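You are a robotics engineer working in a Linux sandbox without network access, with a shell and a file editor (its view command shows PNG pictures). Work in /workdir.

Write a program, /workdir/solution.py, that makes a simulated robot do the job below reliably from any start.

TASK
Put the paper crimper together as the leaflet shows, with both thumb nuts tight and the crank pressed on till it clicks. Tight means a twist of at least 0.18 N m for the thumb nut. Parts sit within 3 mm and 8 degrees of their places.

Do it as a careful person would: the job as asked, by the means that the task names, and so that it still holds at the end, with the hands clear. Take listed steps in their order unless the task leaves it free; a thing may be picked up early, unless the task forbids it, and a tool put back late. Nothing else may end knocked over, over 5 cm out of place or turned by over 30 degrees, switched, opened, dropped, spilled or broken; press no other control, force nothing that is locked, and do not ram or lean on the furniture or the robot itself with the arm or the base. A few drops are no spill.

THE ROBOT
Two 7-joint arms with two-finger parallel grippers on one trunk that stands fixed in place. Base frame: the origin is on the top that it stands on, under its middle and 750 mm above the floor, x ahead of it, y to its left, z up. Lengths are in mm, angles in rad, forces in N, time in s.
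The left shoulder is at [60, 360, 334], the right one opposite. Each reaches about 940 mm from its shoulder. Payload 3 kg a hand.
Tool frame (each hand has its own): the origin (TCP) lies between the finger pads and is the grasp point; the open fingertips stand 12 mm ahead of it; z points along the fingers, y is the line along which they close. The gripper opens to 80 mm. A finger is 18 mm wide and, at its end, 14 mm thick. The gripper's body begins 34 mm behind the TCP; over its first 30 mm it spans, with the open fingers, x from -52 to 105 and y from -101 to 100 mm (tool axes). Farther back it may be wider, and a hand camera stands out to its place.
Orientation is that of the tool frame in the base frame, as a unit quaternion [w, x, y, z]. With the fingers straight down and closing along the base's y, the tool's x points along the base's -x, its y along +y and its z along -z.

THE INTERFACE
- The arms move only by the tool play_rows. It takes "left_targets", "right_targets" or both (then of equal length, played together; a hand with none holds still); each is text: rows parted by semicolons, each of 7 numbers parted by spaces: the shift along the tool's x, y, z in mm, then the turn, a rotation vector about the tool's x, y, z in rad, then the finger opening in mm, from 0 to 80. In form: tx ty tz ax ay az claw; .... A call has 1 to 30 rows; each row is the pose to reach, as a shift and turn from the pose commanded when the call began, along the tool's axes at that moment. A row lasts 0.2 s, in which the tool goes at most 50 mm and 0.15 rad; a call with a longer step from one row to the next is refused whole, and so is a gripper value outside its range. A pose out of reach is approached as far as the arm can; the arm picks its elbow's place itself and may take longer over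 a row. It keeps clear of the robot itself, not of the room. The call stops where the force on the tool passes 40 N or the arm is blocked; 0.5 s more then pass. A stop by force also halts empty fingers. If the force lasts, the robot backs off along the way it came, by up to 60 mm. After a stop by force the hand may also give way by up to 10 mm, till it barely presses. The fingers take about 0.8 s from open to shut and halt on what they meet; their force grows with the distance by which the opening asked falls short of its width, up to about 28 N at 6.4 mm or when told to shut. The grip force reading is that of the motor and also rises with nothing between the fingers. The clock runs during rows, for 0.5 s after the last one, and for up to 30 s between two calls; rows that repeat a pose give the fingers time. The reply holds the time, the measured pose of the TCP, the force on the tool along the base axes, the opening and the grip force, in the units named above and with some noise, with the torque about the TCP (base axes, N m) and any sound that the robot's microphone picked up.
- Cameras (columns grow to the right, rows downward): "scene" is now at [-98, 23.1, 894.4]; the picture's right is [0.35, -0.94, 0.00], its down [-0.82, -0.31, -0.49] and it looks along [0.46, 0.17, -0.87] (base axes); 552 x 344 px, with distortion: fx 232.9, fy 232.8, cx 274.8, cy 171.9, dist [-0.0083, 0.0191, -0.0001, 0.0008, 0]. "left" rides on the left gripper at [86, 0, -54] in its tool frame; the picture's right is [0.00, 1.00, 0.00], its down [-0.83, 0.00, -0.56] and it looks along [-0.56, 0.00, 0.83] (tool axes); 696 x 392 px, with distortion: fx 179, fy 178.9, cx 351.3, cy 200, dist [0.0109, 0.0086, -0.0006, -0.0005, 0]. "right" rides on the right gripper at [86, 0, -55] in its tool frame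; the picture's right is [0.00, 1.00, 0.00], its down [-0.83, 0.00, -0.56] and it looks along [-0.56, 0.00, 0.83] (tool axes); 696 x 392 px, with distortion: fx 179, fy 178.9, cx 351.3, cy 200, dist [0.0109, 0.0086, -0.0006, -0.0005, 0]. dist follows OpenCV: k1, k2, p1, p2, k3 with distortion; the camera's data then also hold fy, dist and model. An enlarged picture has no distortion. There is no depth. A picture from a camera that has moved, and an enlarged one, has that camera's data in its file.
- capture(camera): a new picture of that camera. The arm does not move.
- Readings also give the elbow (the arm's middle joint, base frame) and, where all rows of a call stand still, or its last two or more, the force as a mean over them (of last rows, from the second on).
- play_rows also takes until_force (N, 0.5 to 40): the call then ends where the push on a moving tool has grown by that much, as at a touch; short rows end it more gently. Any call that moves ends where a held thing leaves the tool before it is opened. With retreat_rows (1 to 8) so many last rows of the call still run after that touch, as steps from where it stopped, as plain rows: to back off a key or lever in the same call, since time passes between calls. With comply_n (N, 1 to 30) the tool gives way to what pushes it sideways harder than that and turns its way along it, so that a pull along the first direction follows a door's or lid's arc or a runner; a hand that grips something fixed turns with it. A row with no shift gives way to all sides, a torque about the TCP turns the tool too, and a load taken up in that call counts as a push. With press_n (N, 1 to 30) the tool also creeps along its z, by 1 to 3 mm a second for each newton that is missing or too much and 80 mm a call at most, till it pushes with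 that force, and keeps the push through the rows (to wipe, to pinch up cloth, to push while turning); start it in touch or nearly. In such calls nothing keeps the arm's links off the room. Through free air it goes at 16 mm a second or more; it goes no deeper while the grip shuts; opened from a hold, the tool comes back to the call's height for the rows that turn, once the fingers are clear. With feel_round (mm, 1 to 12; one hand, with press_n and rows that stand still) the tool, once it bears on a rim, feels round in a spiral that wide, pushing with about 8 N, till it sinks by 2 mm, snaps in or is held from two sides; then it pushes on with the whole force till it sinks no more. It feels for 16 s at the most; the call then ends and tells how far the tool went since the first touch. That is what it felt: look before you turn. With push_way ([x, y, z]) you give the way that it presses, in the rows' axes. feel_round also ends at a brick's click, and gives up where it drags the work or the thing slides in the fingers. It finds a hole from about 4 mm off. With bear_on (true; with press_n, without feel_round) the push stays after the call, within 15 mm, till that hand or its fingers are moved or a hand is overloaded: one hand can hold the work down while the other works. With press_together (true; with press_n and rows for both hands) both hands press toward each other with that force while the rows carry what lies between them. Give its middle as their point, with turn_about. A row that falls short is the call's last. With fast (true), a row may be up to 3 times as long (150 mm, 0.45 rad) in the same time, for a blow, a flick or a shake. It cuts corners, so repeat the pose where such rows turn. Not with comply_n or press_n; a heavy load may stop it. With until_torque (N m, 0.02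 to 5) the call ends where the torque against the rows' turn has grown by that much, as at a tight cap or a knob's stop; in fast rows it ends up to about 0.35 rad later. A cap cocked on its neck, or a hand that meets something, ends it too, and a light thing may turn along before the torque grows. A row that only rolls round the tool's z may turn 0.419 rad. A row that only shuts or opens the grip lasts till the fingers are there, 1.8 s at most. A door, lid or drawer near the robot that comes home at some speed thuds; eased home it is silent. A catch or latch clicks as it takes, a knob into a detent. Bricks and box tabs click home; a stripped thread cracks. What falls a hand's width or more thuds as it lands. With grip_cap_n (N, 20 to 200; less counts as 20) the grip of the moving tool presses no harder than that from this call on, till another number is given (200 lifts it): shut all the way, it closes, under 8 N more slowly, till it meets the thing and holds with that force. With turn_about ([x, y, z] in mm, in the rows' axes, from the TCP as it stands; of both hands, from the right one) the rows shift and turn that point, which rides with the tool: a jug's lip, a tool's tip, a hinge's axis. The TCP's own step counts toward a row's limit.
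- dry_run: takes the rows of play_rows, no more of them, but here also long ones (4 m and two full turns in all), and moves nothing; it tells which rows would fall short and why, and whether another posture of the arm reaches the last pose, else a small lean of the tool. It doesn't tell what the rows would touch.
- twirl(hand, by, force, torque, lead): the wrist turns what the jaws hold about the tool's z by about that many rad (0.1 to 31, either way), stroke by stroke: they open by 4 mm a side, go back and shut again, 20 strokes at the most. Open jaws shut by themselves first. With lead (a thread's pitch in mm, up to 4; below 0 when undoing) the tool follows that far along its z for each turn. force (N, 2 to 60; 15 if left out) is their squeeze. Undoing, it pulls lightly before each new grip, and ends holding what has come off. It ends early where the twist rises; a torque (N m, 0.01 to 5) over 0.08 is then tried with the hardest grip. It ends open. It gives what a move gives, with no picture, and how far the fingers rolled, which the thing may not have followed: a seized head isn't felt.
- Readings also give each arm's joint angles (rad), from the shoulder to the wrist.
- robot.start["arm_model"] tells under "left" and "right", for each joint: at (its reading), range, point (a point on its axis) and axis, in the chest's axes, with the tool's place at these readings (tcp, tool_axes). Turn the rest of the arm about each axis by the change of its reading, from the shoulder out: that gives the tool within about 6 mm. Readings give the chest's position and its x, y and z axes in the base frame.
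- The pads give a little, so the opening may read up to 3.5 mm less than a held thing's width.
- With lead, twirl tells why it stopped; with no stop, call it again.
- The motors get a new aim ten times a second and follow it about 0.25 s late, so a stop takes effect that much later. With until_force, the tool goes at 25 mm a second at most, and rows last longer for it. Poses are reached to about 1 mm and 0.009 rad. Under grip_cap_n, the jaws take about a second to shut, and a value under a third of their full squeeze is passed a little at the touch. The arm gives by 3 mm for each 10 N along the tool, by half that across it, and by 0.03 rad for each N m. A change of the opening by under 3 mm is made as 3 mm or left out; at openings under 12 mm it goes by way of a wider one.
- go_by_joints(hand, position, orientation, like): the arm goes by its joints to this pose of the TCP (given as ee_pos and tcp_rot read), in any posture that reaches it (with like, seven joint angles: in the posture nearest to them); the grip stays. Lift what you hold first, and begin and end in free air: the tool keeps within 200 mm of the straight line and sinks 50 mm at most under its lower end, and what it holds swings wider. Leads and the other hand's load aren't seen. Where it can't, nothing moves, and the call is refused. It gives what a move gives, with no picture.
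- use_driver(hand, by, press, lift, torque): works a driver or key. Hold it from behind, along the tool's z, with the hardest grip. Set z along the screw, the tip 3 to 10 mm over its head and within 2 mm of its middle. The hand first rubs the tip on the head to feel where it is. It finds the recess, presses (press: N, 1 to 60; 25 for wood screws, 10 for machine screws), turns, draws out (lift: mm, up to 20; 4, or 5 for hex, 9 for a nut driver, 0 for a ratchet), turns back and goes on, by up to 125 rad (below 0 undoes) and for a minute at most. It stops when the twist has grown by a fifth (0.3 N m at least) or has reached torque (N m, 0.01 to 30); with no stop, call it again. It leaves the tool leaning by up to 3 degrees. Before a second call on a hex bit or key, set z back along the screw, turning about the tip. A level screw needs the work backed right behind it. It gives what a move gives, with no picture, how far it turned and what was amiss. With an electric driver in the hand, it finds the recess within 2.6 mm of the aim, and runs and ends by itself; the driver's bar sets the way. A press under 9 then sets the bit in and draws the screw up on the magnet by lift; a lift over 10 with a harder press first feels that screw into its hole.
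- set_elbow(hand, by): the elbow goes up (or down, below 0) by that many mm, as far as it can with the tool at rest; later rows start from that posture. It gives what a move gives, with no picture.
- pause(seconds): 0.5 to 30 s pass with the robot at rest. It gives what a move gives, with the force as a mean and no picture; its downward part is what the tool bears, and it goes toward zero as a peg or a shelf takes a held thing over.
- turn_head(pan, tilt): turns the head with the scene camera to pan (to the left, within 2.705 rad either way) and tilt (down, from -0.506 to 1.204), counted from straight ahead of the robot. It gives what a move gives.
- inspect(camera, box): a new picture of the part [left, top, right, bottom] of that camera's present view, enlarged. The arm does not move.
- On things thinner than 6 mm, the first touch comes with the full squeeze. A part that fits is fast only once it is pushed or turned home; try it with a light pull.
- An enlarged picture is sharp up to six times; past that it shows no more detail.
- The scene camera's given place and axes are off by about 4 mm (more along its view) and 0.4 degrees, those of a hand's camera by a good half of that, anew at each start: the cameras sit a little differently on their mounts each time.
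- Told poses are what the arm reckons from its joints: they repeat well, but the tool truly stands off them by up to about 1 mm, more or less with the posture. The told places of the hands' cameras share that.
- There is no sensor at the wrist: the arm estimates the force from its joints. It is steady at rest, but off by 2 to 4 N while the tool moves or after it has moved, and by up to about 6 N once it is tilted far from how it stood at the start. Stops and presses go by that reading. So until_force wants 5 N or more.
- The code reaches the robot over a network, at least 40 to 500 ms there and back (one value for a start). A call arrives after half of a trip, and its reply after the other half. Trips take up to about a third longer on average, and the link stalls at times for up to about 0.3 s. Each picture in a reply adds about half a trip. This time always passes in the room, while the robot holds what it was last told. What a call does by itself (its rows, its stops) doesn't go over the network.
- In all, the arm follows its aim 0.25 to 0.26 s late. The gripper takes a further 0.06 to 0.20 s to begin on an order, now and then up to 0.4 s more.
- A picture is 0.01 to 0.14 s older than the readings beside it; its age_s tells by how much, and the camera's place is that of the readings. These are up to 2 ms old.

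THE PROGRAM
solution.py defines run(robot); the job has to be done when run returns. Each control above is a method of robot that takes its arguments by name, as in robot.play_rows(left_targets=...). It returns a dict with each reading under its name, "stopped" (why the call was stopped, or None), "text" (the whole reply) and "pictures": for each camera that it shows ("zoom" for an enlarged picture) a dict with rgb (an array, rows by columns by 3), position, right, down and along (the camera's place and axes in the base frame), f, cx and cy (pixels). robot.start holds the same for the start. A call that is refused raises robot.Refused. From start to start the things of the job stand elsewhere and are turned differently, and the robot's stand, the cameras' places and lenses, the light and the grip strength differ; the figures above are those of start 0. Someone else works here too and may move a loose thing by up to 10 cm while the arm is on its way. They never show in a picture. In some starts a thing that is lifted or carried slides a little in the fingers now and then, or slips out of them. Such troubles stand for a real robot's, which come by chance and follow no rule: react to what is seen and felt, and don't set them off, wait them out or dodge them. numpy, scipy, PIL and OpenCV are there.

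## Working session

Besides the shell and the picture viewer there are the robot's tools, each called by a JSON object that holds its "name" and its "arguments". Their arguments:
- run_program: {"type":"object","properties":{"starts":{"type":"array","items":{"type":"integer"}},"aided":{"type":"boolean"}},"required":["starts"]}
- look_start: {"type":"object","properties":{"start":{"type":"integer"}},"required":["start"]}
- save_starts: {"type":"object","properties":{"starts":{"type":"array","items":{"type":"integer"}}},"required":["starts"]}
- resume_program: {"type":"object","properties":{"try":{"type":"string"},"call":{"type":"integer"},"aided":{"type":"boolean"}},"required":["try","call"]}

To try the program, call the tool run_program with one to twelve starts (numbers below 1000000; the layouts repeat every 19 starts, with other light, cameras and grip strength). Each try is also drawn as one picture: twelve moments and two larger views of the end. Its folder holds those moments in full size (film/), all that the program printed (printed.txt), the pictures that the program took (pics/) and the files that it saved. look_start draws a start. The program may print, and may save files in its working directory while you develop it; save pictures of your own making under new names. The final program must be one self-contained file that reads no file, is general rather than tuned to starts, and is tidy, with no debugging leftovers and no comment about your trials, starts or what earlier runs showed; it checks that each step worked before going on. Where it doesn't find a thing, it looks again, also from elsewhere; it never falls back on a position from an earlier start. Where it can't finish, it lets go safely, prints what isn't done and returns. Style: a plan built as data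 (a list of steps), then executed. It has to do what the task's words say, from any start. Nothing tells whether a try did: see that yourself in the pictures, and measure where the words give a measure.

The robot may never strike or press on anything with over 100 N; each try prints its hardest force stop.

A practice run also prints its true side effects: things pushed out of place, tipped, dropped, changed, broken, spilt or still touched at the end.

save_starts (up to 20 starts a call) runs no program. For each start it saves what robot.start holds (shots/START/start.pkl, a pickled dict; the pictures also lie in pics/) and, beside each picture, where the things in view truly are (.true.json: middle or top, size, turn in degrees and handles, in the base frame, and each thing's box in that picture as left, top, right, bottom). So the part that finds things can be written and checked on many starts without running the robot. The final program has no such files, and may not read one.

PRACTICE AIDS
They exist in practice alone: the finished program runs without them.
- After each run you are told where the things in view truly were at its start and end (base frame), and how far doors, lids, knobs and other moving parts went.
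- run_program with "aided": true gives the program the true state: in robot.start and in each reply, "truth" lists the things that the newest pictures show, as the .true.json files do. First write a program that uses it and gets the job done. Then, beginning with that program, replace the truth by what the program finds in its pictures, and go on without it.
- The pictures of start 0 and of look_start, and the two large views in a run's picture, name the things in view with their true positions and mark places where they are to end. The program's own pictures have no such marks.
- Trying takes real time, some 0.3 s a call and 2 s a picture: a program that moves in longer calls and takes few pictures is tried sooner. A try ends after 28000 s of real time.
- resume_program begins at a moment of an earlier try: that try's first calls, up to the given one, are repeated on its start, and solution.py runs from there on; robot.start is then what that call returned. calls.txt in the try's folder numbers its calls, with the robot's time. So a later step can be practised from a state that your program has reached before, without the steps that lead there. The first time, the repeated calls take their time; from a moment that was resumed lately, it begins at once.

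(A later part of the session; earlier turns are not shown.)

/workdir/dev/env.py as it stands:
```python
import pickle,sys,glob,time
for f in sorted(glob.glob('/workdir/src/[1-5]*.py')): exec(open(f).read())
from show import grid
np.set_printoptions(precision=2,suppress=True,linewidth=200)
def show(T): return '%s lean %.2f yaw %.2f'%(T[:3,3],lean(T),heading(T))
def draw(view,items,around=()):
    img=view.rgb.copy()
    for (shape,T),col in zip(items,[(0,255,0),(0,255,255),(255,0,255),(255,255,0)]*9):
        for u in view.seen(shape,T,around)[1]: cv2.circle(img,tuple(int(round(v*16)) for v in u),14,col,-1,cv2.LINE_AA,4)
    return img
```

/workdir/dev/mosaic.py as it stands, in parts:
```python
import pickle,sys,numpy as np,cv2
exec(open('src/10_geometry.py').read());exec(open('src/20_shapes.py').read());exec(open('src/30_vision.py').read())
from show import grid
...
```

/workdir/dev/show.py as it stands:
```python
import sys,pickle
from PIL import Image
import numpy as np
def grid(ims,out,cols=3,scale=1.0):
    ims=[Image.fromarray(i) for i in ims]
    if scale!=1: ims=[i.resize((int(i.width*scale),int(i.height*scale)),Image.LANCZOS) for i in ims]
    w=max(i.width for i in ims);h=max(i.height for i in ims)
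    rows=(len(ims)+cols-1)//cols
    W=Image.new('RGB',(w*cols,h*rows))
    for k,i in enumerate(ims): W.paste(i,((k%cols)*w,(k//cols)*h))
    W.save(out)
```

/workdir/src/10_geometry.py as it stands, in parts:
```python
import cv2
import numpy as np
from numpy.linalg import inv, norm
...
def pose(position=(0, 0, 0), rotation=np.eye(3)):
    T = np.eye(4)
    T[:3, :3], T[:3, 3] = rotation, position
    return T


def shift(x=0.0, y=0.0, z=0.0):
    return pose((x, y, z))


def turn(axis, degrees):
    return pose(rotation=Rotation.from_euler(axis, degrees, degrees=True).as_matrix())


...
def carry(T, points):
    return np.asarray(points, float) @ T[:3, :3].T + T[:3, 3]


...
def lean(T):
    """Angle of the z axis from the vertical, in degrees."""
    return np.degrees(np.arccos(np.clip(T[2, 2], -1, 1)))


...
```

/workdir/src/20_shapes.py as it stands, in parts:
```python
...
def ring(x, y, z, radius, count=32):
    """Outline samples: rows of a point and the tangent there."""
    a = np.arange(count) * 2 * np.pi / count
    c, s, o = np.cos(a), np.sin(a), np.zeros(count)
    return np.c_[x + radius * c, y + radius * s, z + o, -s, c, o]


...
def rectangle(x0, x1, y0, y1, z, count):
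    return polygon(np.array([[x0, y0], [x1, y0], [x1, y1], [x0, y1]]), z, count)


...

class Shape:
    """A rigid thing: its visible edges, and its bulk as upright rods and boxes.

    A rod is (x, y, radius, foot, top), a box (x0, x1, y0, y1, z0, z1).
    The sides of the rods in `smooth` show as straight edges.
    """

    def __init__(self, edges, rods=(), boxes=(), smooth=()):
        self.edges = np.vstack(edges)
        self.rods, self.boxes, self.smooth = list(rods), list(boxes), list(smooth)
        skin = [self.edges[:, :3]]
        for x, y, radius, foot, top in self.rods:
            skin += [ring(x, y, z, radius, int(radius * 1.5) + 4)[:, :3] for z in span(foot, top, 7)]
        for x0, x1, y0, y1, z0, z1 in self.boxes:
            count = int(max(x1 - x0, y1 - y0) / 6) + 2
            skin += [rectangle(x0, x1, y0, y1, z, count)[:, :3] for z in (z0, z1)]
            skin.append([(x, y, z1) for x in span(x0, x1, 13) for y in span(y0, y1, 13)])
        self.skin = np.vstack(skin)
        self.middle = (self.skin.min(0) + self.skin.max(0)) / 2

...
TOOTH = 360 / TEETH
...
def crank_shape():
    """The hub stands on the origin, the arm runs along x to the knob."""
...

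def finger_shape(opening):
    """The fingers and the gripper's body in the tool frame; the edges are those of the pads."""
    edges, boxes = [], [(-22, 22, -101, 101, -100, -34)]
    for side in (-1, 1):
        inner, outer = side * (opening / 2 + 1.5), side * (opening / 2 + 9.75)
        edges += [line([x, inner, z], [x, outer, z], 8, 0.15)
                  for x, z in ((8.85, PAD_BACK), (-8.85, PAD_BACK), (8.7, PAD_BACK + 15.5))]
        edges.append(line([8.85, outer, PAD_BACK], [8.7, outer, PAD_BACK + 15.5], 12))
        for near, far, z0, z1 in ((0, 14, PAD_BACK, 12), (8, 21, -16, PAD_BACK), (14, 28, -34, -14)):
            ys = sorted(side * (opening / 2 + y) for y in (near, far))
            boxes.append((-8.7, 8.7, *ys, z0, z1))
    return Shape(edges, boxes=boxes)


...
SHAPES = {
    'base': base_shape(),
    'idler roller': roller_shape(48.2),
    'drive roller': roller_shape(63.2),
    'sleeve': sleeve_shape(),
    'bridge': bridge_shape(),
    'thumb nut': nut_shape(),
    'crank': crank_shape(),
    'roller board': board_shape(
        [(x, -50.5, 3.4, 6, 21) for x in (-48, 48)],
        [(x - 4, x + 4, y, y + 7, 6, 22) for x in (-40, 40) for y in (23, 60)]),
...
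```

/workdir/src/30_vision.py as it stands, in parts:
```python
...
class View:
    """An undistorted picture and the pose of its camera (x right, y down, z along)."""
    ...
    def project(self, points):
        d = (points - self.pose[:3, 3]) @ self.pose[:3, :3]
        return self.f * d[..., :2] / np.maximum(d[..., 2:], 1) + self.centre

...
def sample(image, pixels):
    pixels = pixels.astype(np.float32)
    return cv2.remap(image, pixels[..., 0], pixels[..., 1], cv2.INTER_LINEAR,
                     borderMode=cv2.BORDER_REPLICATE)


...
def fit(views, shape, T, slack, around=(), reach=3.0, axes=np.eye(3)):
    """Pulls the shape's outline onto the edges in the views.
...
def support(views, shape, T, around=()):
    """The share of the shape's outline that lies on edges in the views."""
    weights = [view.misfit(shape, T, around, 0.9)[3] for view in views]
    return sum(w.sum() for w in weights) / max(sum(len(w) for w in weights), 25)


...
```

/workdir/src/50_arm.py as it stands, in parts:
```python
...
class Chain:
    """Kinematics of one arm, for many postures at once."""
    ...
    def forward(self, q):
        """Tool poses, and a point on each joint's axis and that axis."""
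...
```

View /workdir/dev/m1.png

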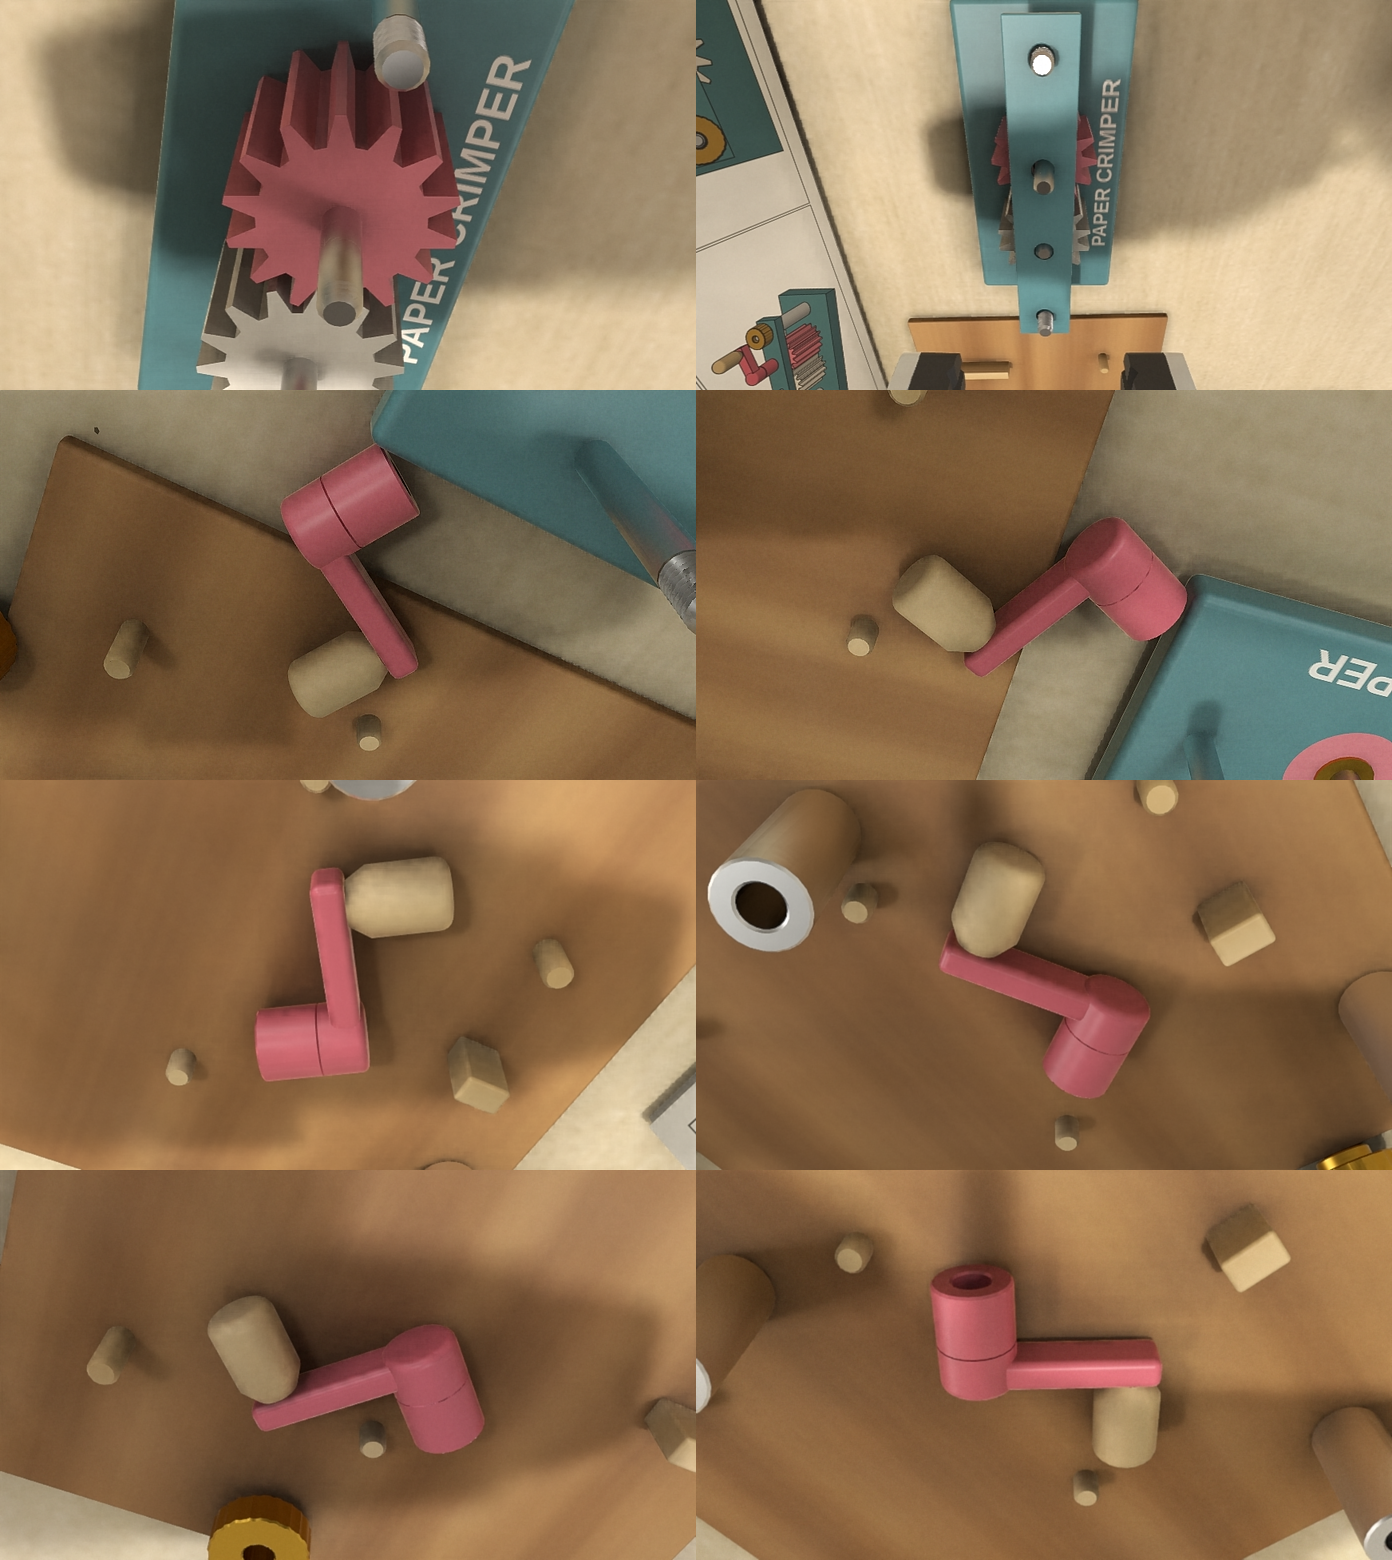

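```bash
cd /workdir; cat > dev/t5.py <<'E'
exec(open('dev/env.py').read())
D=pickle.load(open('dev/survey.pkl','rb'))
def mosaic(vs):
    X,Y=np.meshgrid(np.arange(520,90,-1.),np.arange(480,-420,-1.),indexing='ij'); P=np.stack([X,Y,X*0+10],-1)
    out=np.zeros(X.shape+(3,),np.uint8); best=np.full(X.shape,1e9)
    for v in vs:
        px=v.project(P); d=np.abs((px-v.size/2)/v.size).max(-1); m=(d<best)&(d<.5); out[m]=sample(v.rgb,px)[m]; best[m]=d[m]
    return out
rows={}
for s in range(19):
    vs=[View(z,np.eye(4)) for z in D[s]['tiles']]; im=mosaic(vs); C=vs[0].pose[:3,3]
    l=np.log(cv2.GaussianBlur(im.astype(np.float32),(0,0),.8)+8); uv=np.dstack([l[...,0]-l[...,1],l[...,2]-l[...,1],l[...,1]]); ref=np.median(uv.reshape(-1,3),0); uv-=ref
    for t in D[s]['truth']:
        p=np.array(t['centre'],float); n=t['name']
        if n=='spacer sleeve': n+=' lying' if t.get('tilt',0)>45 else ''; p[2]+=0 if 'lying' in n else 19
        if n=='crimper base': p+=[-15,45,-22]
        if n=='crimper leaflet': p+=[-85,0,-120]
        q=C+(p-C)*(10-C[2])/(p[2]-C[2]); i,j=int(520-q[0]),int(480-q[1]); r=8 if 'sleeve' in n or 'crank' in n else 10
        if 10<i<420 and 10<j<890:
            w=uv[i-r:i+r,j-r:j+r].reshape(-1,3)
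            if n=='crank': w=w[w[:,0]>np.percentile(w[:,0],70)]
            if n=='spacer sleeve': w=w[w[:,2]>np.percentile(w[:,2],60)]
            rows.setdefault(n,[]).append(np.median(w,0))
    rows.setdefault('ref',[]).append(ref); rows.setdefault('table sd',[]).append(uv[380:400,350:600].reshape(-1,3).std(0))
for n,r in rows.items():
    r=np.array(r); print('%-22s'%n,len(r),r.min(0),np.median(r,0),r.max(0))
print([ (t['centre'],t['yaw']) for s in range(19) for t in D[s]['truth'] if t['name'] in('crimper leaflet','glue bottle')])
print([t for t in D[0]['truth'] if t['name'] in('crimper leaflet','glue bottle','roller board','fittings board')])
E
python dev/t5.py
```

```text
crimper base           19 [-0.38  0.19 -0.18] [-0.35  0.2  -0.13] [-0.32  0.21 -0.07]
idler roller           19 [-0.06  0.11 -0.07] [-0.05  0.12  0.06] [-0.05  0.13  0.2 ]
drive roller           19 [ 0.32  0.19 -0.51] [ 0.37  0.23 -0.31] [ 0.43  0.24 -0.18]
spacer sleeve          31 [-0.13  0.1  -0.05] [-0.06  0.15  0.16] [-0.02  0.23  0.4 ]
bridge plate           19 [-0.42  0.19 -0.36] [-0.4   0.2  -0.23] [-0.39  0.21 -0.13]
thumb nut              38 [ 0.14 -0.92 -0.79] [ 0.19 -0.82 -0.42] [ 0.23 -0.56  0.06]
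crank                  19 [ 0.3  -0.03 -1.02] [ 0.53  0.23 -0.58] [ 0.62  0.27 -0.35]
ref                    19 [-0.03 -0.28  5.02] [ 0.09 -0.2   5.11] [ 0.14 -0.1   5.29]
table sd               19 [0.   0.01 0.03] [0.   0.01 0.06] [0.01 0.02 0.07]
crimper leaflet        18 [-0.06  0.09 -0.06] [-0.05  0.1   0.09] [-0.04  0.12  0.23]
spacer sleeve lying    7 [-0.07 -0.   -0.24] [-0.04  0.11 -0.1 ] [-0.    0.17  0.08]
fittings board         2 [ 0.22 -0.18 -0.47] [ 0.22 -0.18 -0.46] [ 0.22 -0.18 -0.45]
[([530.0, -395.0, 78.0], -128.0), ([546.0, 21.0, 133.0], -96.0), ([530.0, -395.0, 78.0], -128.0), ([544.0, 30.0, 133.0], -93.0), ([542.0, 74.0, 133.0], -87.0), ([530.0, -395.0, 78.0], -128.0), ([539.0, 44.0, 133.0], -93.0), ([530.0, -395.0, 78.0], -128.0), ([480.0, -445.0, 78.0], -128.0), ([497.0, 6.0, 133.0], -93.0), ([489.0, 166.0, 133.0], -90.0), ([480.0, -345.0, 78.0], -128.0), ([530.0, -395.0, 78.0], -128.0), ([542.0, 88.0, 133.0], -94.0), ([534.0, 17.0, 133.0], -91.0), ([530.0, -445.0, 78.0], -128.0), ([530.0, -395.0, 78.0], -128.0), ([547.0, 52.0, 133.0], -85.0), ([493.0, 98.0, 133.0], -92.0), ([480.0, -345.0, 78.0], -128.0), ([480.0, -345.0, 78.0], -128.0), ([497.0, 150.0, 133.0], -93.0), ([530.0, -395.0, 78.0], -128.0), ([548.0, 75.0, 133.0], -85.0), ([480.0, -445.0, 78.0], -128.0), ([498.0, -15.0, 133.0], -91.0), ([530.0, -395.0, 78.0], -128.0), ([548.0, 40.0, 133.0], -89.0), ([540.0, 125.0, 133.0], -92.0), ([530.0, -395.0, 78.0], -128.0), ([491.0, 100.0, 133.0], -92.0), ([480.0, -345.0, 78.0], -128.0), ([549.0, 71.0, 133.0], -89.0), ([530.0, -345.0, 78.0], -128.0), ([541.0, 13.0, 133.0], -90.0), ([530.0, -445.0, 78.0], -128.0)]
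[]
```

```bash
cd /workdir
head -60 runs/014_start4/calls.txt | tr '\n' ';'; echo; grep -B1 go_by runs/014_start4/calls.txt | tr '\n' ';'; echo; cat runs/008_start7/calls.txt | grep -B1 go_by | tr '\n' ';'; python - <<'E'
exec(open('dev/env.py').read())
st=pickle.load(open('runs/014_start4/state.pkl','rb'))['start']
c=Chain(st,'left')
for q in ([0,0,0,2.42,0,1.32,0],[-.6,-.6,0,2.42,0,1.32,0],[-2.3,-.6,0,2.42,0,1.32,0],[0,0,0,1.57,0,1.57,0]):
    T,p,a=c.forward(np.array([q],float)); print(q,T[0,:3,3],T[0,:3,2],T[0,:3,0]); print(np.c_[p[0],a[0]])
E
```

```text
1 1.0 s play_rows;2 2.0 s play_rows;3 4.7 s go_by_joints;4 7.7 s go_by_joints;5 9.0 s go_by_joints;6 9.1 s capture;7 12.0 s go_by_joints;8 13.2 s play_rows;9 13.3 s inspect;10 16.5 s play_rows;11 16.6 s inspect;12 18.9 s play_rows;13 19.0 s inspect;14 19.1 s inspect;15 23.5 s play_rows;16 23.6 s inspect;17 25.1 s play_rows;18 25.2 s inspect;19 26.3 s play_rows;20 27.3 s play_rows;21 29.0 s play_rows;22 30.2 s play_rows;23 32.1 s play_rows;24 32.2 s inspect;25 32.4 s inspect;26 33.5 s play_rows;27 34.3 s go_by_joints;28 36.4 s play_rows;29 37.2 s play_rows;30 37.3 s inspect;31 38.1 s play_rows;32 39.0 s go_by_joints;33 41.1 s play_rows;34 41.9 s play_rows;35 42.0 s inspect;36 42.9 s play_rows;37 47.0 s play_rows;38 48.2 s play_rows;39 49.2 s play_rows;40 49.3 s inspect;41 51.0 s play_rows;42 51.1 s inspect;43 52.6 s play_rows;44 52.7 s inspect;45 53.8 s play_rows;46 54.8 s play_rows;47 56.7 s play_rows;48 57.9 s play_rows;49 59.4 s play_rows;50 59.5 s inspect;51 59.7 s inspect;52 60.9 s play_rows;53 61.8 s go_by_joints;54 63.8 s play_rows;55 64.6 s play_rows;56 68.4 s play_rows;57 69.6 s play_rows;58 70.6 s play_rows;59 70.7 s inspect;60 72.6 s play_rows;
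2 2.0 s play_rows;3 4.7 s go_by_joints;4 7.7 s go_by_joints;5 9.0 s go_by_joints;6 9.1 s capture;7 12.0 s go_by_joints;--;26 33.5 s play_rows;27 34.3 s go_by_joints;--;31 38.1 s play_rows;32 39.0 s go_by_joints;--;52 60.9 s play_rows;53 61.8 s go_by_joints;--;60 72.6 s play_rows;61 75.8 s go_by_joints;62 78.8 s go_by_joints;63 82.3 s go_by_joints;64 85.5 s go_by_joints;--;83 107.0 s play_rows;84 107.8 s go_by_joints;--;101 124.8 s play_rows;102 125.6 s go_by_joints;--;108 133.0 s play_rows;109 135.9 s go_by_joints;110 138.9 s go_by_joints;111 142.4 s go_by_joints;112 145.8 s go_by_joints;--;124 157.5 s play_rows;125 158.4 s go_by_joints;--;130 164.7 s play_rows;131 168.2 s go_by_joints;132 171.2 s go_by_joints;133 174.7 s go_by_joints;134 177.9 s go_by_joints;
2 1.8 s play_rows;3 5.1 s go_by_joints;4 6.7 s go_by_joints;5 6.9 s capture;6 10.1 s go_by_joints;Traceback (most recent call last):
  File "<stdin>", line 1, in <module>
  File "<string>", line 3, in <module>
ModuleNotFoundError: No module named 'show'
```

```bash
cd /workdir; sed -i '1s/.*/import pickle,sys,glob,time\nsys.path.insert(0,"\/workdir\/dev")/' dev/env.py; python - <<'E'
exec(open('dev/env.py').read())
st=pickle.load(open('runs/014_start4/state.pkl','rb'))['start']
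c=Chain(st,'left')
for q in ([0,0,0,1.57,0,1.57,0],):
    T,p,a=c.forward(np.array([q],float)); print(q,T[0,:3,3],T[0,:3,2],T[0,:3,0]); print(np.c_[p[0],a[0]])
for q in ([-.9,-.6,0,2.42,0,1.32,0],[-.6,-.6,0,2.42,0,1.32,0],[-2.3,-.6,0,2.42,0,1.32,0]):
    T,p,a=c.forward(np.array([q],float)); print(q,T[0,:3,3],T[0,:3,2],T[0,:3,0])
for s in range(19):
    S=pickle.load(open('shots/%d/start.pkl'%s,'rb')); print(s,S['left_ee_pos'],S['right_ee_pos'],S['chest position'],np.array(S['arm_model']['left']['point'][0]),np.array(S['pictures']['scene']['position']))
E
```

```text
[0, 0, 0, 1.57, 0, 1.57, 0] [614.9  359.93 525.93] [ 0. -0. -1.] [-1.  0. -0.]
[[ 60.17 360.09 334.     0.     0.    -1.  ]
 [ 60.17 360.09 334.     0.     1.     0.  ]
 [ 60.16 360.05 650.03  -0.    -0.    -1.  ]
 [142.71 360.07 650.     0.     1.     0.  ]
 [526.56 359.94 732.81  -1.     0.    -0.  ]
 [526.56 359.94 732.81   0.     1.    -0.  ]
 [614.76 359.91 625.93  -0.     0.     1.  ]]
[-0.9, -0.6, 0, 2.42, 0, 1.32, 0] [290.52 650.2  419.8 ] [ 0.  0. -1.] [-0.62 -0.78 -0.  ]
[-0.6, -0.6, 0, 2.42, 0, 1.32, 0] [365.97 569.17 419.8 ] [ 0.  0. -1.] [-0.83 -0.56 -0.  ]
[-2.3, -0.6, 0, 2.42, 0, 1.32, 0] [-186.56  636.4   419.8 ] [-0.  0. -1.] [ 0.67 -0.75 -0.  ]
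0 [526.4, 336.2, 277.9] [694.5, -360.1, 277.2] [-0.0, 0.0, 334.1] [ 60. 360.   0.] [-98.   23.1 894.4]
1 [671.6, 135.6, 327.3] [526.5, -326.4, 254.8] [0.3, 0.1, 333.9] [ 60. 360.   0.] [-99.7   9.3 889.7]
2 [557.4, 188.4, 331.1] [501.2, -347.2, 287.9] [0.0, -0.2, 333.9] [ 60. 360.   0.] [-97.   25.6 896.2]
3 [530.9, 245.4, 258.0] [508.1, -217.4, 263.9] [-0.0, -0.0, 334.1] [ 60. 360.   0.] [-99.    2.  889.6]
4 [537.1, 157.4, 270.3] [506.8, -315.7, 299.4] [0.1, 0.1, 334.0] [ 60. 360.   0.] [-98.3   8.  890.8]
5 [634.7, 123.7, 272.8] [546.9, -429.7, 305.3] [-0.3, 0.1, 334.1] [ 60. 360.   0.] [-104.6   -9.2  885.9]
6 [472.2, 220.7, 281.6] [601.2, -146.0, 296.9] [0.1, 0.0, 334.1] [ 60. 360.   0.] [-99.1  20.  892.4]
7 [642.4, 194.9, 301.4] [533.7, -377.7, 321.6] [-0.1, -0.1, 334.2] [ 60. 360.   0.] [-98.9  -0.5 889.8]
8 [586.3, 22.8, 322.1] [394.6, -363.5, 325.6] [0.1, 0.1, 334.1] [ 60. 360.   0.] [-94.   10.1 895. ]
9 [561.2, 171.9, 319.3] [469.0, -305.5, 288.7] [0.0, -0.0, 334.0] [ 60. 360.   0.] [-92.9   3.1 895.4]
10 [578.9, 195.8, 288.9] [561.5, -240.1, 279.4] [0.1, -0.0, 334.1] [ 60. 360.   0.] [-99.3  14.1 890.9]
11 [547.4, 252.1, 332.0] [539.6, -276.5, 302.0] [-0.0, -0.0, 334.1] [ 60. 360.   0.] [-100.9   12.7  889.3]
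12 [556.7, 60.9, 352.2] [529.3, -317.2, 257.8] [0.0, -0.0, 334.1] [ 60. 360.   0.] [-100.7   -7.3  888.7]
13 [652.6, 61.2, 279.6] [421.9, -364.7, 288.5] [0.1, -0.1, 334.0] [ 60. 360.   0.] [-95.   -3.5 893.4]
14 [648.1, 154.2, 307.3] [528.8, -300.4, 256.1] [0.1, 0.1, 333.9] [ 60. 360.   0.] [-99.7   4.8 889.2]
15 [556.2, 120.9, 251.3] [507.4, -381.7, 265.1] [0.0, 0.1, 333.8] [ 60. 360.   0.] [-99.8   3.4 889.1]
16 [515.3, 212.5, 255.4] [590.5, -160.3, 270.9] [-0.1, -0.1, 334.1] [ 60. 360.   0.] [-96.6  11.8 892.8]
17 [521.9, 202.0, 284.2] [528.0, -237.1, 306.5] [0.0, 0.0, 334.0] [ 60. 360.   0.] [-100.3    6.6  888.9]
18 [572.3, -1.0, 291.2] [494.6, -426.9, 354.4] [-0.1, -0.0, 334.0] [ 60. 360.   0.] [-98.3  -3.8 890.3]
```

```bash
cd /workdir; python - <<'E'
s=open('src/20_shapes.py').read()
s=s.replace('''class Shape:
    """A rigid''','''def hulls(rods=(), boxes=()):
    """Points that span each of the convex pieces."""
    pieces = [np.vstack([ring(x, y, z, radius, 16)[:, :3] for z in ends])
              for x, y, radius, *ends in rods]
    return pieces + [np.array(list(product(box[:2], box[2:4], box[4:]))) for box in boxes]


class Shape:
    """A rigid''')
s=s.replace('''        skin = [self.edges[:, :3]]
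''','''        self.hulls = hulls(self.rods, self.boxes)
        skin = [self.edges[:, :3]]
''')
s=s.replace('''def finger_shape(''','''def leaflet_shape():
    """The sheet, with y running up from the middle of its foot."""
    return Shape([rectangle(-210, 210, 0, 297, 0, 60)], boxes=[(-210, 210, 0, 297, -4, 0)])


def finger_shape(''')
s=s.replace("""    'crank': crank_shape(),
""","""    'crank': crank_shape(),
    'leaflet': leaflet_shape(),
""")
open('src/20_shapes.py','w').write(s)
s=open('src/10_geometry.py').read()
s=s.replace("import cv2\n","from itertools import product\n\nimport cv2\n")
open('src/10_geometry.py','w').write(s)
E
cat > src/40_survey.py <<'E'


# ---------------------------------------------------------------- finding things on the table

class Thing:
    def __init__(self, kind, place):
        self.kind, self.shape, self.pose = kind, SHAPES[kind], place

    def __iter__(self):
        return iter((self.shape, self.pose))

    @property
    def middle(self):
        return carry(self.pose, self.shape.middle)


def attitudes(tilt, azimuths=(0,), spins=(0,)):
    return [turn('z', a) @ turn('y', tilt) @ turn('z', s) for a in azimuths for s in spins]


def roller_looks(tint):
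    rests = (attitudes(0, np.arange(3) * TOOTH / 3) + attitudes(12, range(0, 360, 60), (0, TOOTH / 2))
             + attitudes(90, range(0, 360, 20)))
    return [(tint, hulls([(0, 0, 22, 0, 36)]), rests)]


# Colours as log(red / green) and log(blue / green), counted from the table top's.
TINTS = {'table': (0, 0), 'wood': (0.22, -0.18), 'teal': (-0.37, 0.2), 'white': (-0.05, 0.13),
         'pink': (0.42, 0.22), 'brass': (0.19, -0.7)}

# For each kind, in the order of the search: its colour, the coloured pieces, the ways it may rest.
LOOKS = {
    'base': [('teal', SHAPES['base'].hulls[-1:], attitudes(0, range(0, 180, 6)))],
    'leaflet': [('white', hulls(boxes=[(-210, 210, 0, 60, 0, 0)]),
                 [turn('z', a) @ turn('x', 63) for a in range(-120, -59, 3)])],
    'roller board': [('wood', hulls(boxes=[(-90, 90, -100, 100, 0, 6)]),
                      attitudes(0, range(0, 360, 6)))],
    'fittings board': [('wood', hulls(boxes=[(-90, 90, -100, 100, 0, 6)]),
                        attitudes(0, range(0, 360, 6)))],
    'bridge': [('teal', SHAPES['bridge'].hulls, attitudes(0, range(0, 180, 6)))],
    'drive roller': roller_looks('pink'),
    'idler roller': roller_looks('white'),
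    'crank': [('pink', SHAPES['crank'].hulls[::4],
               attitudes(90, range(0, 360, 10), (-90, 90)) + attitudes(0, range(0, 360, 20)))],
    'thumb nut': [('brass', SHAPES['thumb nut'].hulls,
                   attitudes(0) + attitudes(35, range(0, 360, 45)) + attitudes(180)
                   + attitudes(90, range(0, 360, 45)))],
    'sleeve': [('white', hulls([(0, 0, 9, 38, 39)]), attitudes(0)),
               ('white', SHAPES['sleeve'].hulls, attitudes(90, range(0, 180, 12)))],
}


def floor_height(things, points):
    """The height of the table top, or of a board on it, under the points."""
    height = np.zeros(np.shape(points)[:-1])
    for thing in things:
        if 'board' in thing.kind:
            over = np.abs(carry(inv(thing.pose), points)[..., :2]) < (90, 100)
            height = np.maximum(height, 6 * over.all(-1))
    return height


class Survey:
    """Pictures taken from one place, laid flat on the table at 1 mm a pixel and sorted by colour."""

    def __init__(self, views, region):
        self.views, self.eye = views, views[0].pose[:3, 3]
        x0, x1, y0, y1 = region
        self.corner = np.array([x0, y0])
        ground = np.dstack(np.meshgrid(np.arange(x0, x1), np.arange(y0, y1), [0.0]))
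        rgb, central = np.zeros(ground.shape, np.float32), np.full(ground.shape[:2], 0.495)
        for view in views:
            pixels = view.project(ground)
            outward = np.abs(pixels / view.size - 0.5).max(-1)
            better = outward < central
            rgb[better], central[better] = sample(view.rgb, pixels)[better], outward[better]
        self.open = np.uint8(central < 0.495)
        level = np.log(cv2.GaussianBlur(rgb, (0, 0), 0.8) + 8)
        tint = level[..., ::2] - level[..., 1:2]
        tint -= np.median(tint[self.open > 0][::7], 0)
        nearest = np.argmin([((tint - np.float32(t)) ** 2).sum(-1) for t in TINTS.values()], 0)
        self.masks = {name: nearest == k for k, name in enumerate(TINTS)}

    def flatten(self, points):
        drop = self.eye[2] / np.maximum(self.eye[2] - points[..., 2:], 1)
        return (self.eye + (points - self.eye) * drop)[..., :2] - self.corner

    def share(self, tint, points):
        return sample(np.float32(self.masks[tint]), self.flatten(points)[None]).mean()

    def cover(self, thing):
        """Takes a known thing out of the search."""
        for piece in thing.shape.hulls:
            outline = cv2.convexHull(np.int32(self.flatten(carry(thing.pose, piece)).round()))
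            cv2.fillConvexPoly(self.open, outline, 0)
            cv2.polylines(self.open, [outline], True, 0, 3)

    def seeds(self, tint, size):
        """Places on the table behind the densest patches of a colour."""
        shrunk = cv2.resize(np.float32(self.masks[tint] * self.open), None, fx=0.25, fy=0.25,
                            interpolation=cv2.INTER_AREA)
        density = cv2.GaussianBlur(shrunk, (0, 0), size / 14, borderType=cv2.BORDER_CONSTANT)
        peaks = np.argwhere((density > 0.15) & (density == cv2.dilate(density, np.ones((5, 5)))))
        peaks = sorted(peaks, key=lambda peak: -density[tuple(peak)])
        return [np.r_[4 * peak[::-1] + 1.5 + self.corner, 0] for peak in peaks[:40]]

    def match(self, field, pieces, T, size):
        """Slides a silhouette over its colour; gives the best match (1 at most) and that pose."""
        outlines = [self.flatten(carry(T, piece)) for piece in pieces]
        grain, roam = max(1, round(size / 30)), 12 + size // 2
        low = np.vstack(outlines).min(0) - 5 * grain
        extent = np.int32((np.vstack(outlines).max(0) - low) / grain + 6)
        inside = np.zeros(extent[::-1], np.uint8)
        for outline in outlines:
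            corners = np.int32((outline - low) / grain * 16)
            cv2.fillConvexPoly(inside, cv2.convexHull(corners), 1, shift=4)
        rim = cv2.dilate(inside, np.ones((7, 7))) - inside
        steps = int(roam / grain)
        window = cv2.warpAffine(field, np.c_[np.eye(2) * grain, low - steps * grain],
                                tuple(extent + 2 * steps), flags=cv2.WARP_INVERSE_MAP)
        stencil = np.float32(inside / inside.sum() - rim / rim.sum()) / 2
        _, score, _, at = cv2.minMaxLoc(cv2.matchTemplate(window, stencil, cv2.TM_CCORR))
        nearer = 1 - carry(T, pieces[0]).mean(0)[2] / self.eye[2]
        return score, shift(*(np.array(at) - steps) * grain * nearer) @ T

    def guesses(self, kind, things):
        """Lists of matches and poses, one list for each patch of the thing's colour."""
        shape = SHAPES[kind]
        for tint, pieces, rests in LOOKS[kind]:
            field = np.float32(2 * self.masks[tint] - 1) * self.open
            points = np.vstack(pieces)
            size = np.sqrt(np.prod(np.sort(np.ptp(points, axis=0))[1:]))
            for seed in self.seeds(tint, size):
                floor, matches = floor_height(things, seed), []
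                for R in rests:
                    T = shift(z=floor - carry(R, shape.skin)[:, 2].min()) @ R
                    middle = carry(T, points.mean(0))
                    behind = seed + (self.eye - seed) * middle[2] / self.eye[2]
                    matches.append(self.match(field, pieces, pose(behind - middle) @ T, size))
                yield sorted(matches, key=lambda match: -match[0])

    def find(self, kind, things):
        """The likeliest thing of a kind that is not among the known ones, or None."""
        shape, best, found = SHAPES[kind], (0, 0, 0), None
        for matches in sorted(self.guesses(kind, things), key=lambda m: -m[0][0])[:4]:
            for score, T in matches[:10]:
                if score < max(0.3, matches[0][0] - 0.12):
                    break
                views = [min(self.views, key=lambda view: np.abs(
                    view.project(carry(T, shape.middle)) / view.size - 0.5).max())]
                flat = kind in ('base', 'leaflet') or 'board' in kind
                slack = [4, 4, 0.1, 0.1, 0.1, 4] if flat else [4, 4, 0.5, 5, 5, 6]
                views = self.views if flat else views
                T = fit(views, shape, T, slack, things, reach=4)
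                edges = support(views, shape, T, things)
                if score + 2 * edges > best[0]:
                    best, found = (score + 2 * edges, score, edges), Thing(kind, T)
        if found: found.merit = best
        return found
E
cat > dev/t6.py <<'E'
exec(open('dev/env.py').read())
D=pickle.load(open('dev/survey.pkl','rb'))
TN={'base':'crimper base','leaflet':'crimper leaflet','bridge':'bridge plate','sleeve':'spacer sleeve'}
OUT={}
for s in map(int,sys.argv[1:]):
    t0=time.time(); vs=[View(z,np.eye(4)) for z in D[s]['tiles']]; S=Survey(vs,(70,540,-440,500)); things=[]; line='%d %.1fs:'%(s,time.time()-t0)
    for kind in LOOKS:
        for k in range(3 if kind in('sleeve','thumb nut') else 1):
            t0=time.time(); th=S.find(kind,things)
            if th is None: line+=' | %s none'%kind[:5]; continue
            tr=[t for t in D[s]['truth'] if t['name']==TN.get(kind,kind)]
            t=min(tr,key=lambda t:norm(th.middle[:2]-t['centre'][:2])) if tr else None
            p=carry(th.pose,th.shape.skin); mid=(p.min(0)+p.max(0))/2
            line+=' | %s %.2f %.2f'%(kind[:5],*th.merit[1:])+(' e%.0f t%.0f/%.0f'%(norm(mid[:2]-t['centre'][:2]),lean(th.pose),t.get('tilt',0)) if t else '')+' %.1fs'%(time.time()-t0)
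            if k<2: things.append(th); S.cover(th) if 'board' not in kind else None
            if 'board' in kind:
                m=np.zeros_like(S.open); cv2.fillConvexPoly(m,cv2.convexHull(np.int32(S.flatten(carry(th.pose,th.shape.hulls[-5 if 'roller' in kind else -2])))),1); S.masks['wood']&=m==0
    print(line); OUT[s]=things
    ims=[draw(v,[tuple(t) for t in things],things) for v in vs]; grid(ims,'dev/m1.png',3,1)
E
python dev/t6.py 0 2 8 16
```

```text
Traceback (most recent call last):
  File "/workdir/dev/t6.py", line 9, in <module>
    t0=time.time(); th=S.find(kind,things)
                       ~~~~~~^^^^^^^^^^^^^
  File "<string>", line 154, in find
  File "<string>", line 94, in fit
  File "<string>", line 59, in misfit
  File "<string>", line 29, in seen
  File "<string>", line 65, in outline
TypeError: 'str' object is not callable
```

```bash
cd /workdir; python - <<'E'
s=open('src/40_survey.py').read()
s=s.replace('''        self.open = np.uint8(central < 0.495)
''','''        shown = central < 0.495
''').replace("tint[self.open > 0][::7]","tint[shown][::7]")
s=s.replace('''        self.masks = {name: nearest == k for k, name in enumerate(TINTS)}
''','''        self.fields = {name: np.float32(shown * (2 * (nearest == k) - 1))
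                       for k, name in enumerate(TINTS)}
''')
s=s.replace("sample(np.float32(self.masks[tint]), self","sample(self.fields[tint], self")
s=s.replace('''        """Takes a known thing out of the search."""
        for piece in thing.shape.hulls:
            outline = cv2.convexHull(np.int32(self.flatten(carry(thing.pose, piece)).round()))
            cv2.fillConvexPoly(self.open, outline, 0)
            cv2.polylines(self.open, [outline], True, 0, 3)
''','''        """Takes a known thing out of the search; what lies on a board stays in it."""
        for piece in thing.shape.hulls:
            outline = cv2.convexHull(np.int32(self.flatten(carry(thing.pose, piece)).round()))
            for tint in ['wood'] if 'board' in thing.kind else TINTS:
                cv2.fillConvexPoly(self.fields[tint], outline, 0)
                cv2.polylines(self.fields[tint], [outline], True, 0, 3)
''')
s=s.replace("np.float32(self.masks[tint] * self.open), None","np.maximum(self.fields[tint], 0), None")
s=s.replace("            field = np.float32(2 * self.masks[tint] - 1) * self.open\n","").replace("self.match(field, pieces, pose","self.match(tint, pieces, pose").replace("def match(self, field,","def match(self, tint,").replace("cv2.warpAffine(field,","cv2.warpAffine(self.fields[tint],")
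open('src/40_survey.py','w').write(s)
s=open('dev/t6.py').read().replace('line','ln')
a=s.index("            if k<2"); b=s.index("    print(ln)")
s=s[:a]+"            if k<2: things.append(th); S.cover(th)\n"+s[b:]
open('dev/t6.py','w').write(s)
E
python dev/t6.py 0 2 8 16
```

```text
0 0.4s: | base 0.69 0.59 e5 t0/0 0.8s | leafl 0.36 0.42 0.3s | rolle 0.69 0.52 0.8s | fitti 0.83 0.28 0.4s | bridg 0.86 0.68 e13 t2/0 0.1s | drive 0.80 0.83 e6 t1/0 0.4s | idler 0.64 0.86 e8 t0/0 0.8s | crank 0.87 0.58 e5 t94/90 0.7s | thumb 0.95 0.69 e5 t3/0 0.3s | thumb 0.92 0.69 e6 t3/0 0.2s | thumb 0.33 0.31 e150 t90/0 0.1s | sleev 0.44 0.42 e395 t96/0 0.6s | sleev 0.46 0.39 e128 t92/0 0.5s | sleev 0.35 0.52 e134 t87/0 0.6s
2 0.3s: | base 0.74 0.61 e5 t0/0 0.9s | leafl 0.39 0.86 e23 t63/0 0.2s | rolle 0.74 0.40 0.6s | fitti 0.89 0.36 0.4s | bridg 0.86 0.67 e9 t3/0 0.0s | drive 0.77 0.73 e4 t15/14 0.3s | idler 0.65 0.77 e5 t1/0 0.7s | crank 0.85 0.67 e6 t90/85 0.0s | thumb 0.95 0.69 e5 t2/0 0.2s | thumb 0.90 0.71 e6 t20/7 0.1s | thumb none | sleev 0.47 0.40 e315 t88/90 0.5s | sleev 0.37 0.54 e295 t92/90 0.5s | sleev 0.36 0.27 e225 t93/0 0.6s
8 0.3s: | base 0.70 0.54 e10 t0/0 0.9s | leafl 0.40 0.88 e20 t63/0 0.2s | rolle 0.72 0.50 0.7s | fitti 0.83 0.60 e9 t0/0 0.6s | bridg 0.85 0.64 e14 t2/0 0.0s | drive 0.79 0.85 e10 t1/0 0.3s | idler 0.49 0.72 e334 t102/11 0.7s | crank 0.82 0.66 e11 t92/90 0.1s | thumb 0.91 0.72 e10 t3/0 0.2s | thumb 0.87 0.71 e11 t34/35 0.1s | thumb none | sleev 0.42 0.58 e247 t90/0 0.5s | sleev 0.46 0.36 e443 t86/0 0.4s | sleev 0.40 0.33 e449 t89/0 0.4s
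16 0.3s: | base 0.73 0.68 e9 t0/0 0.7s | leafl 0.36 0.64 e19 t63/0 0.3s | rolle 0.77 0.53 0.5s | fitti 0.90 0.56 0.3s | bridg 0.86 0.72 e14 t3/0 0.0s | drive 0.79 0.76 e7 t13/14 0.3s | idler 0.60 0.84 e9 t1/0 0.7s | crank 0.83 0.77 e8 t89/90 0.1s | thumb 0.89 0.84 e10 t34/36 0.2s | thumb 0.90 0.83 e10 t33/35 0.1s | thumb none | sleev 0.39 0.71 e278 t89/0 0.4s | sleev 0.46 0.40 e173 t92/0 0.4s | sleev 0.39 0.44 e178 t87/0 0.4s
```

View /workdir/dev/m1.png

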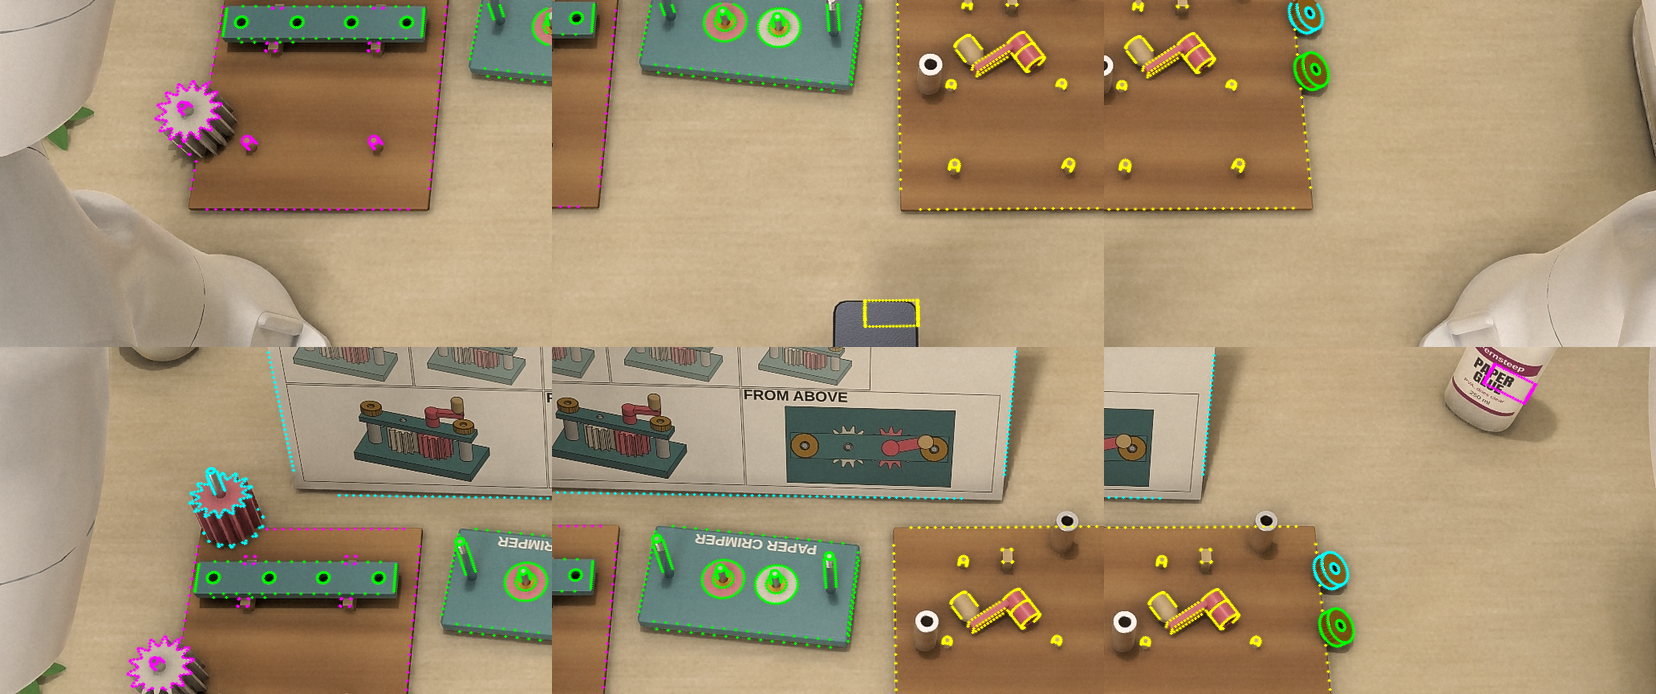

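```bash
cd /workdir; cat > dev/t7.py <<'E'
exec(open('dev/env.py').read())
D=pickle.load(open('dev/survey.pkl','rb'))
ims=[]
cols=np.array([(200,190,150),(150,90,40),(0,160,160),(255,255,255),(255,80,150),(255,200,0)],np.uint8)
for s in map(int,sys.argv[1:]):
    vs=[View(z,np.eye(4)) for z in D[s]['tiles']]; S=Survey(vs,(70,540,-440,500))
    im=sum((S.fields[n]>0)[...,None]*c for n,c in zip(TINTS,cols)).astype(np.uint8)
    ims.append(np.ascontiguousarray(im.transpose(1,0,2)[::-1,::-1]))
grid(ims,'dev/m1.png',2,1)
E
python dev/t7.py 0 2 8 11 14 18
```

```text
(no output)
```

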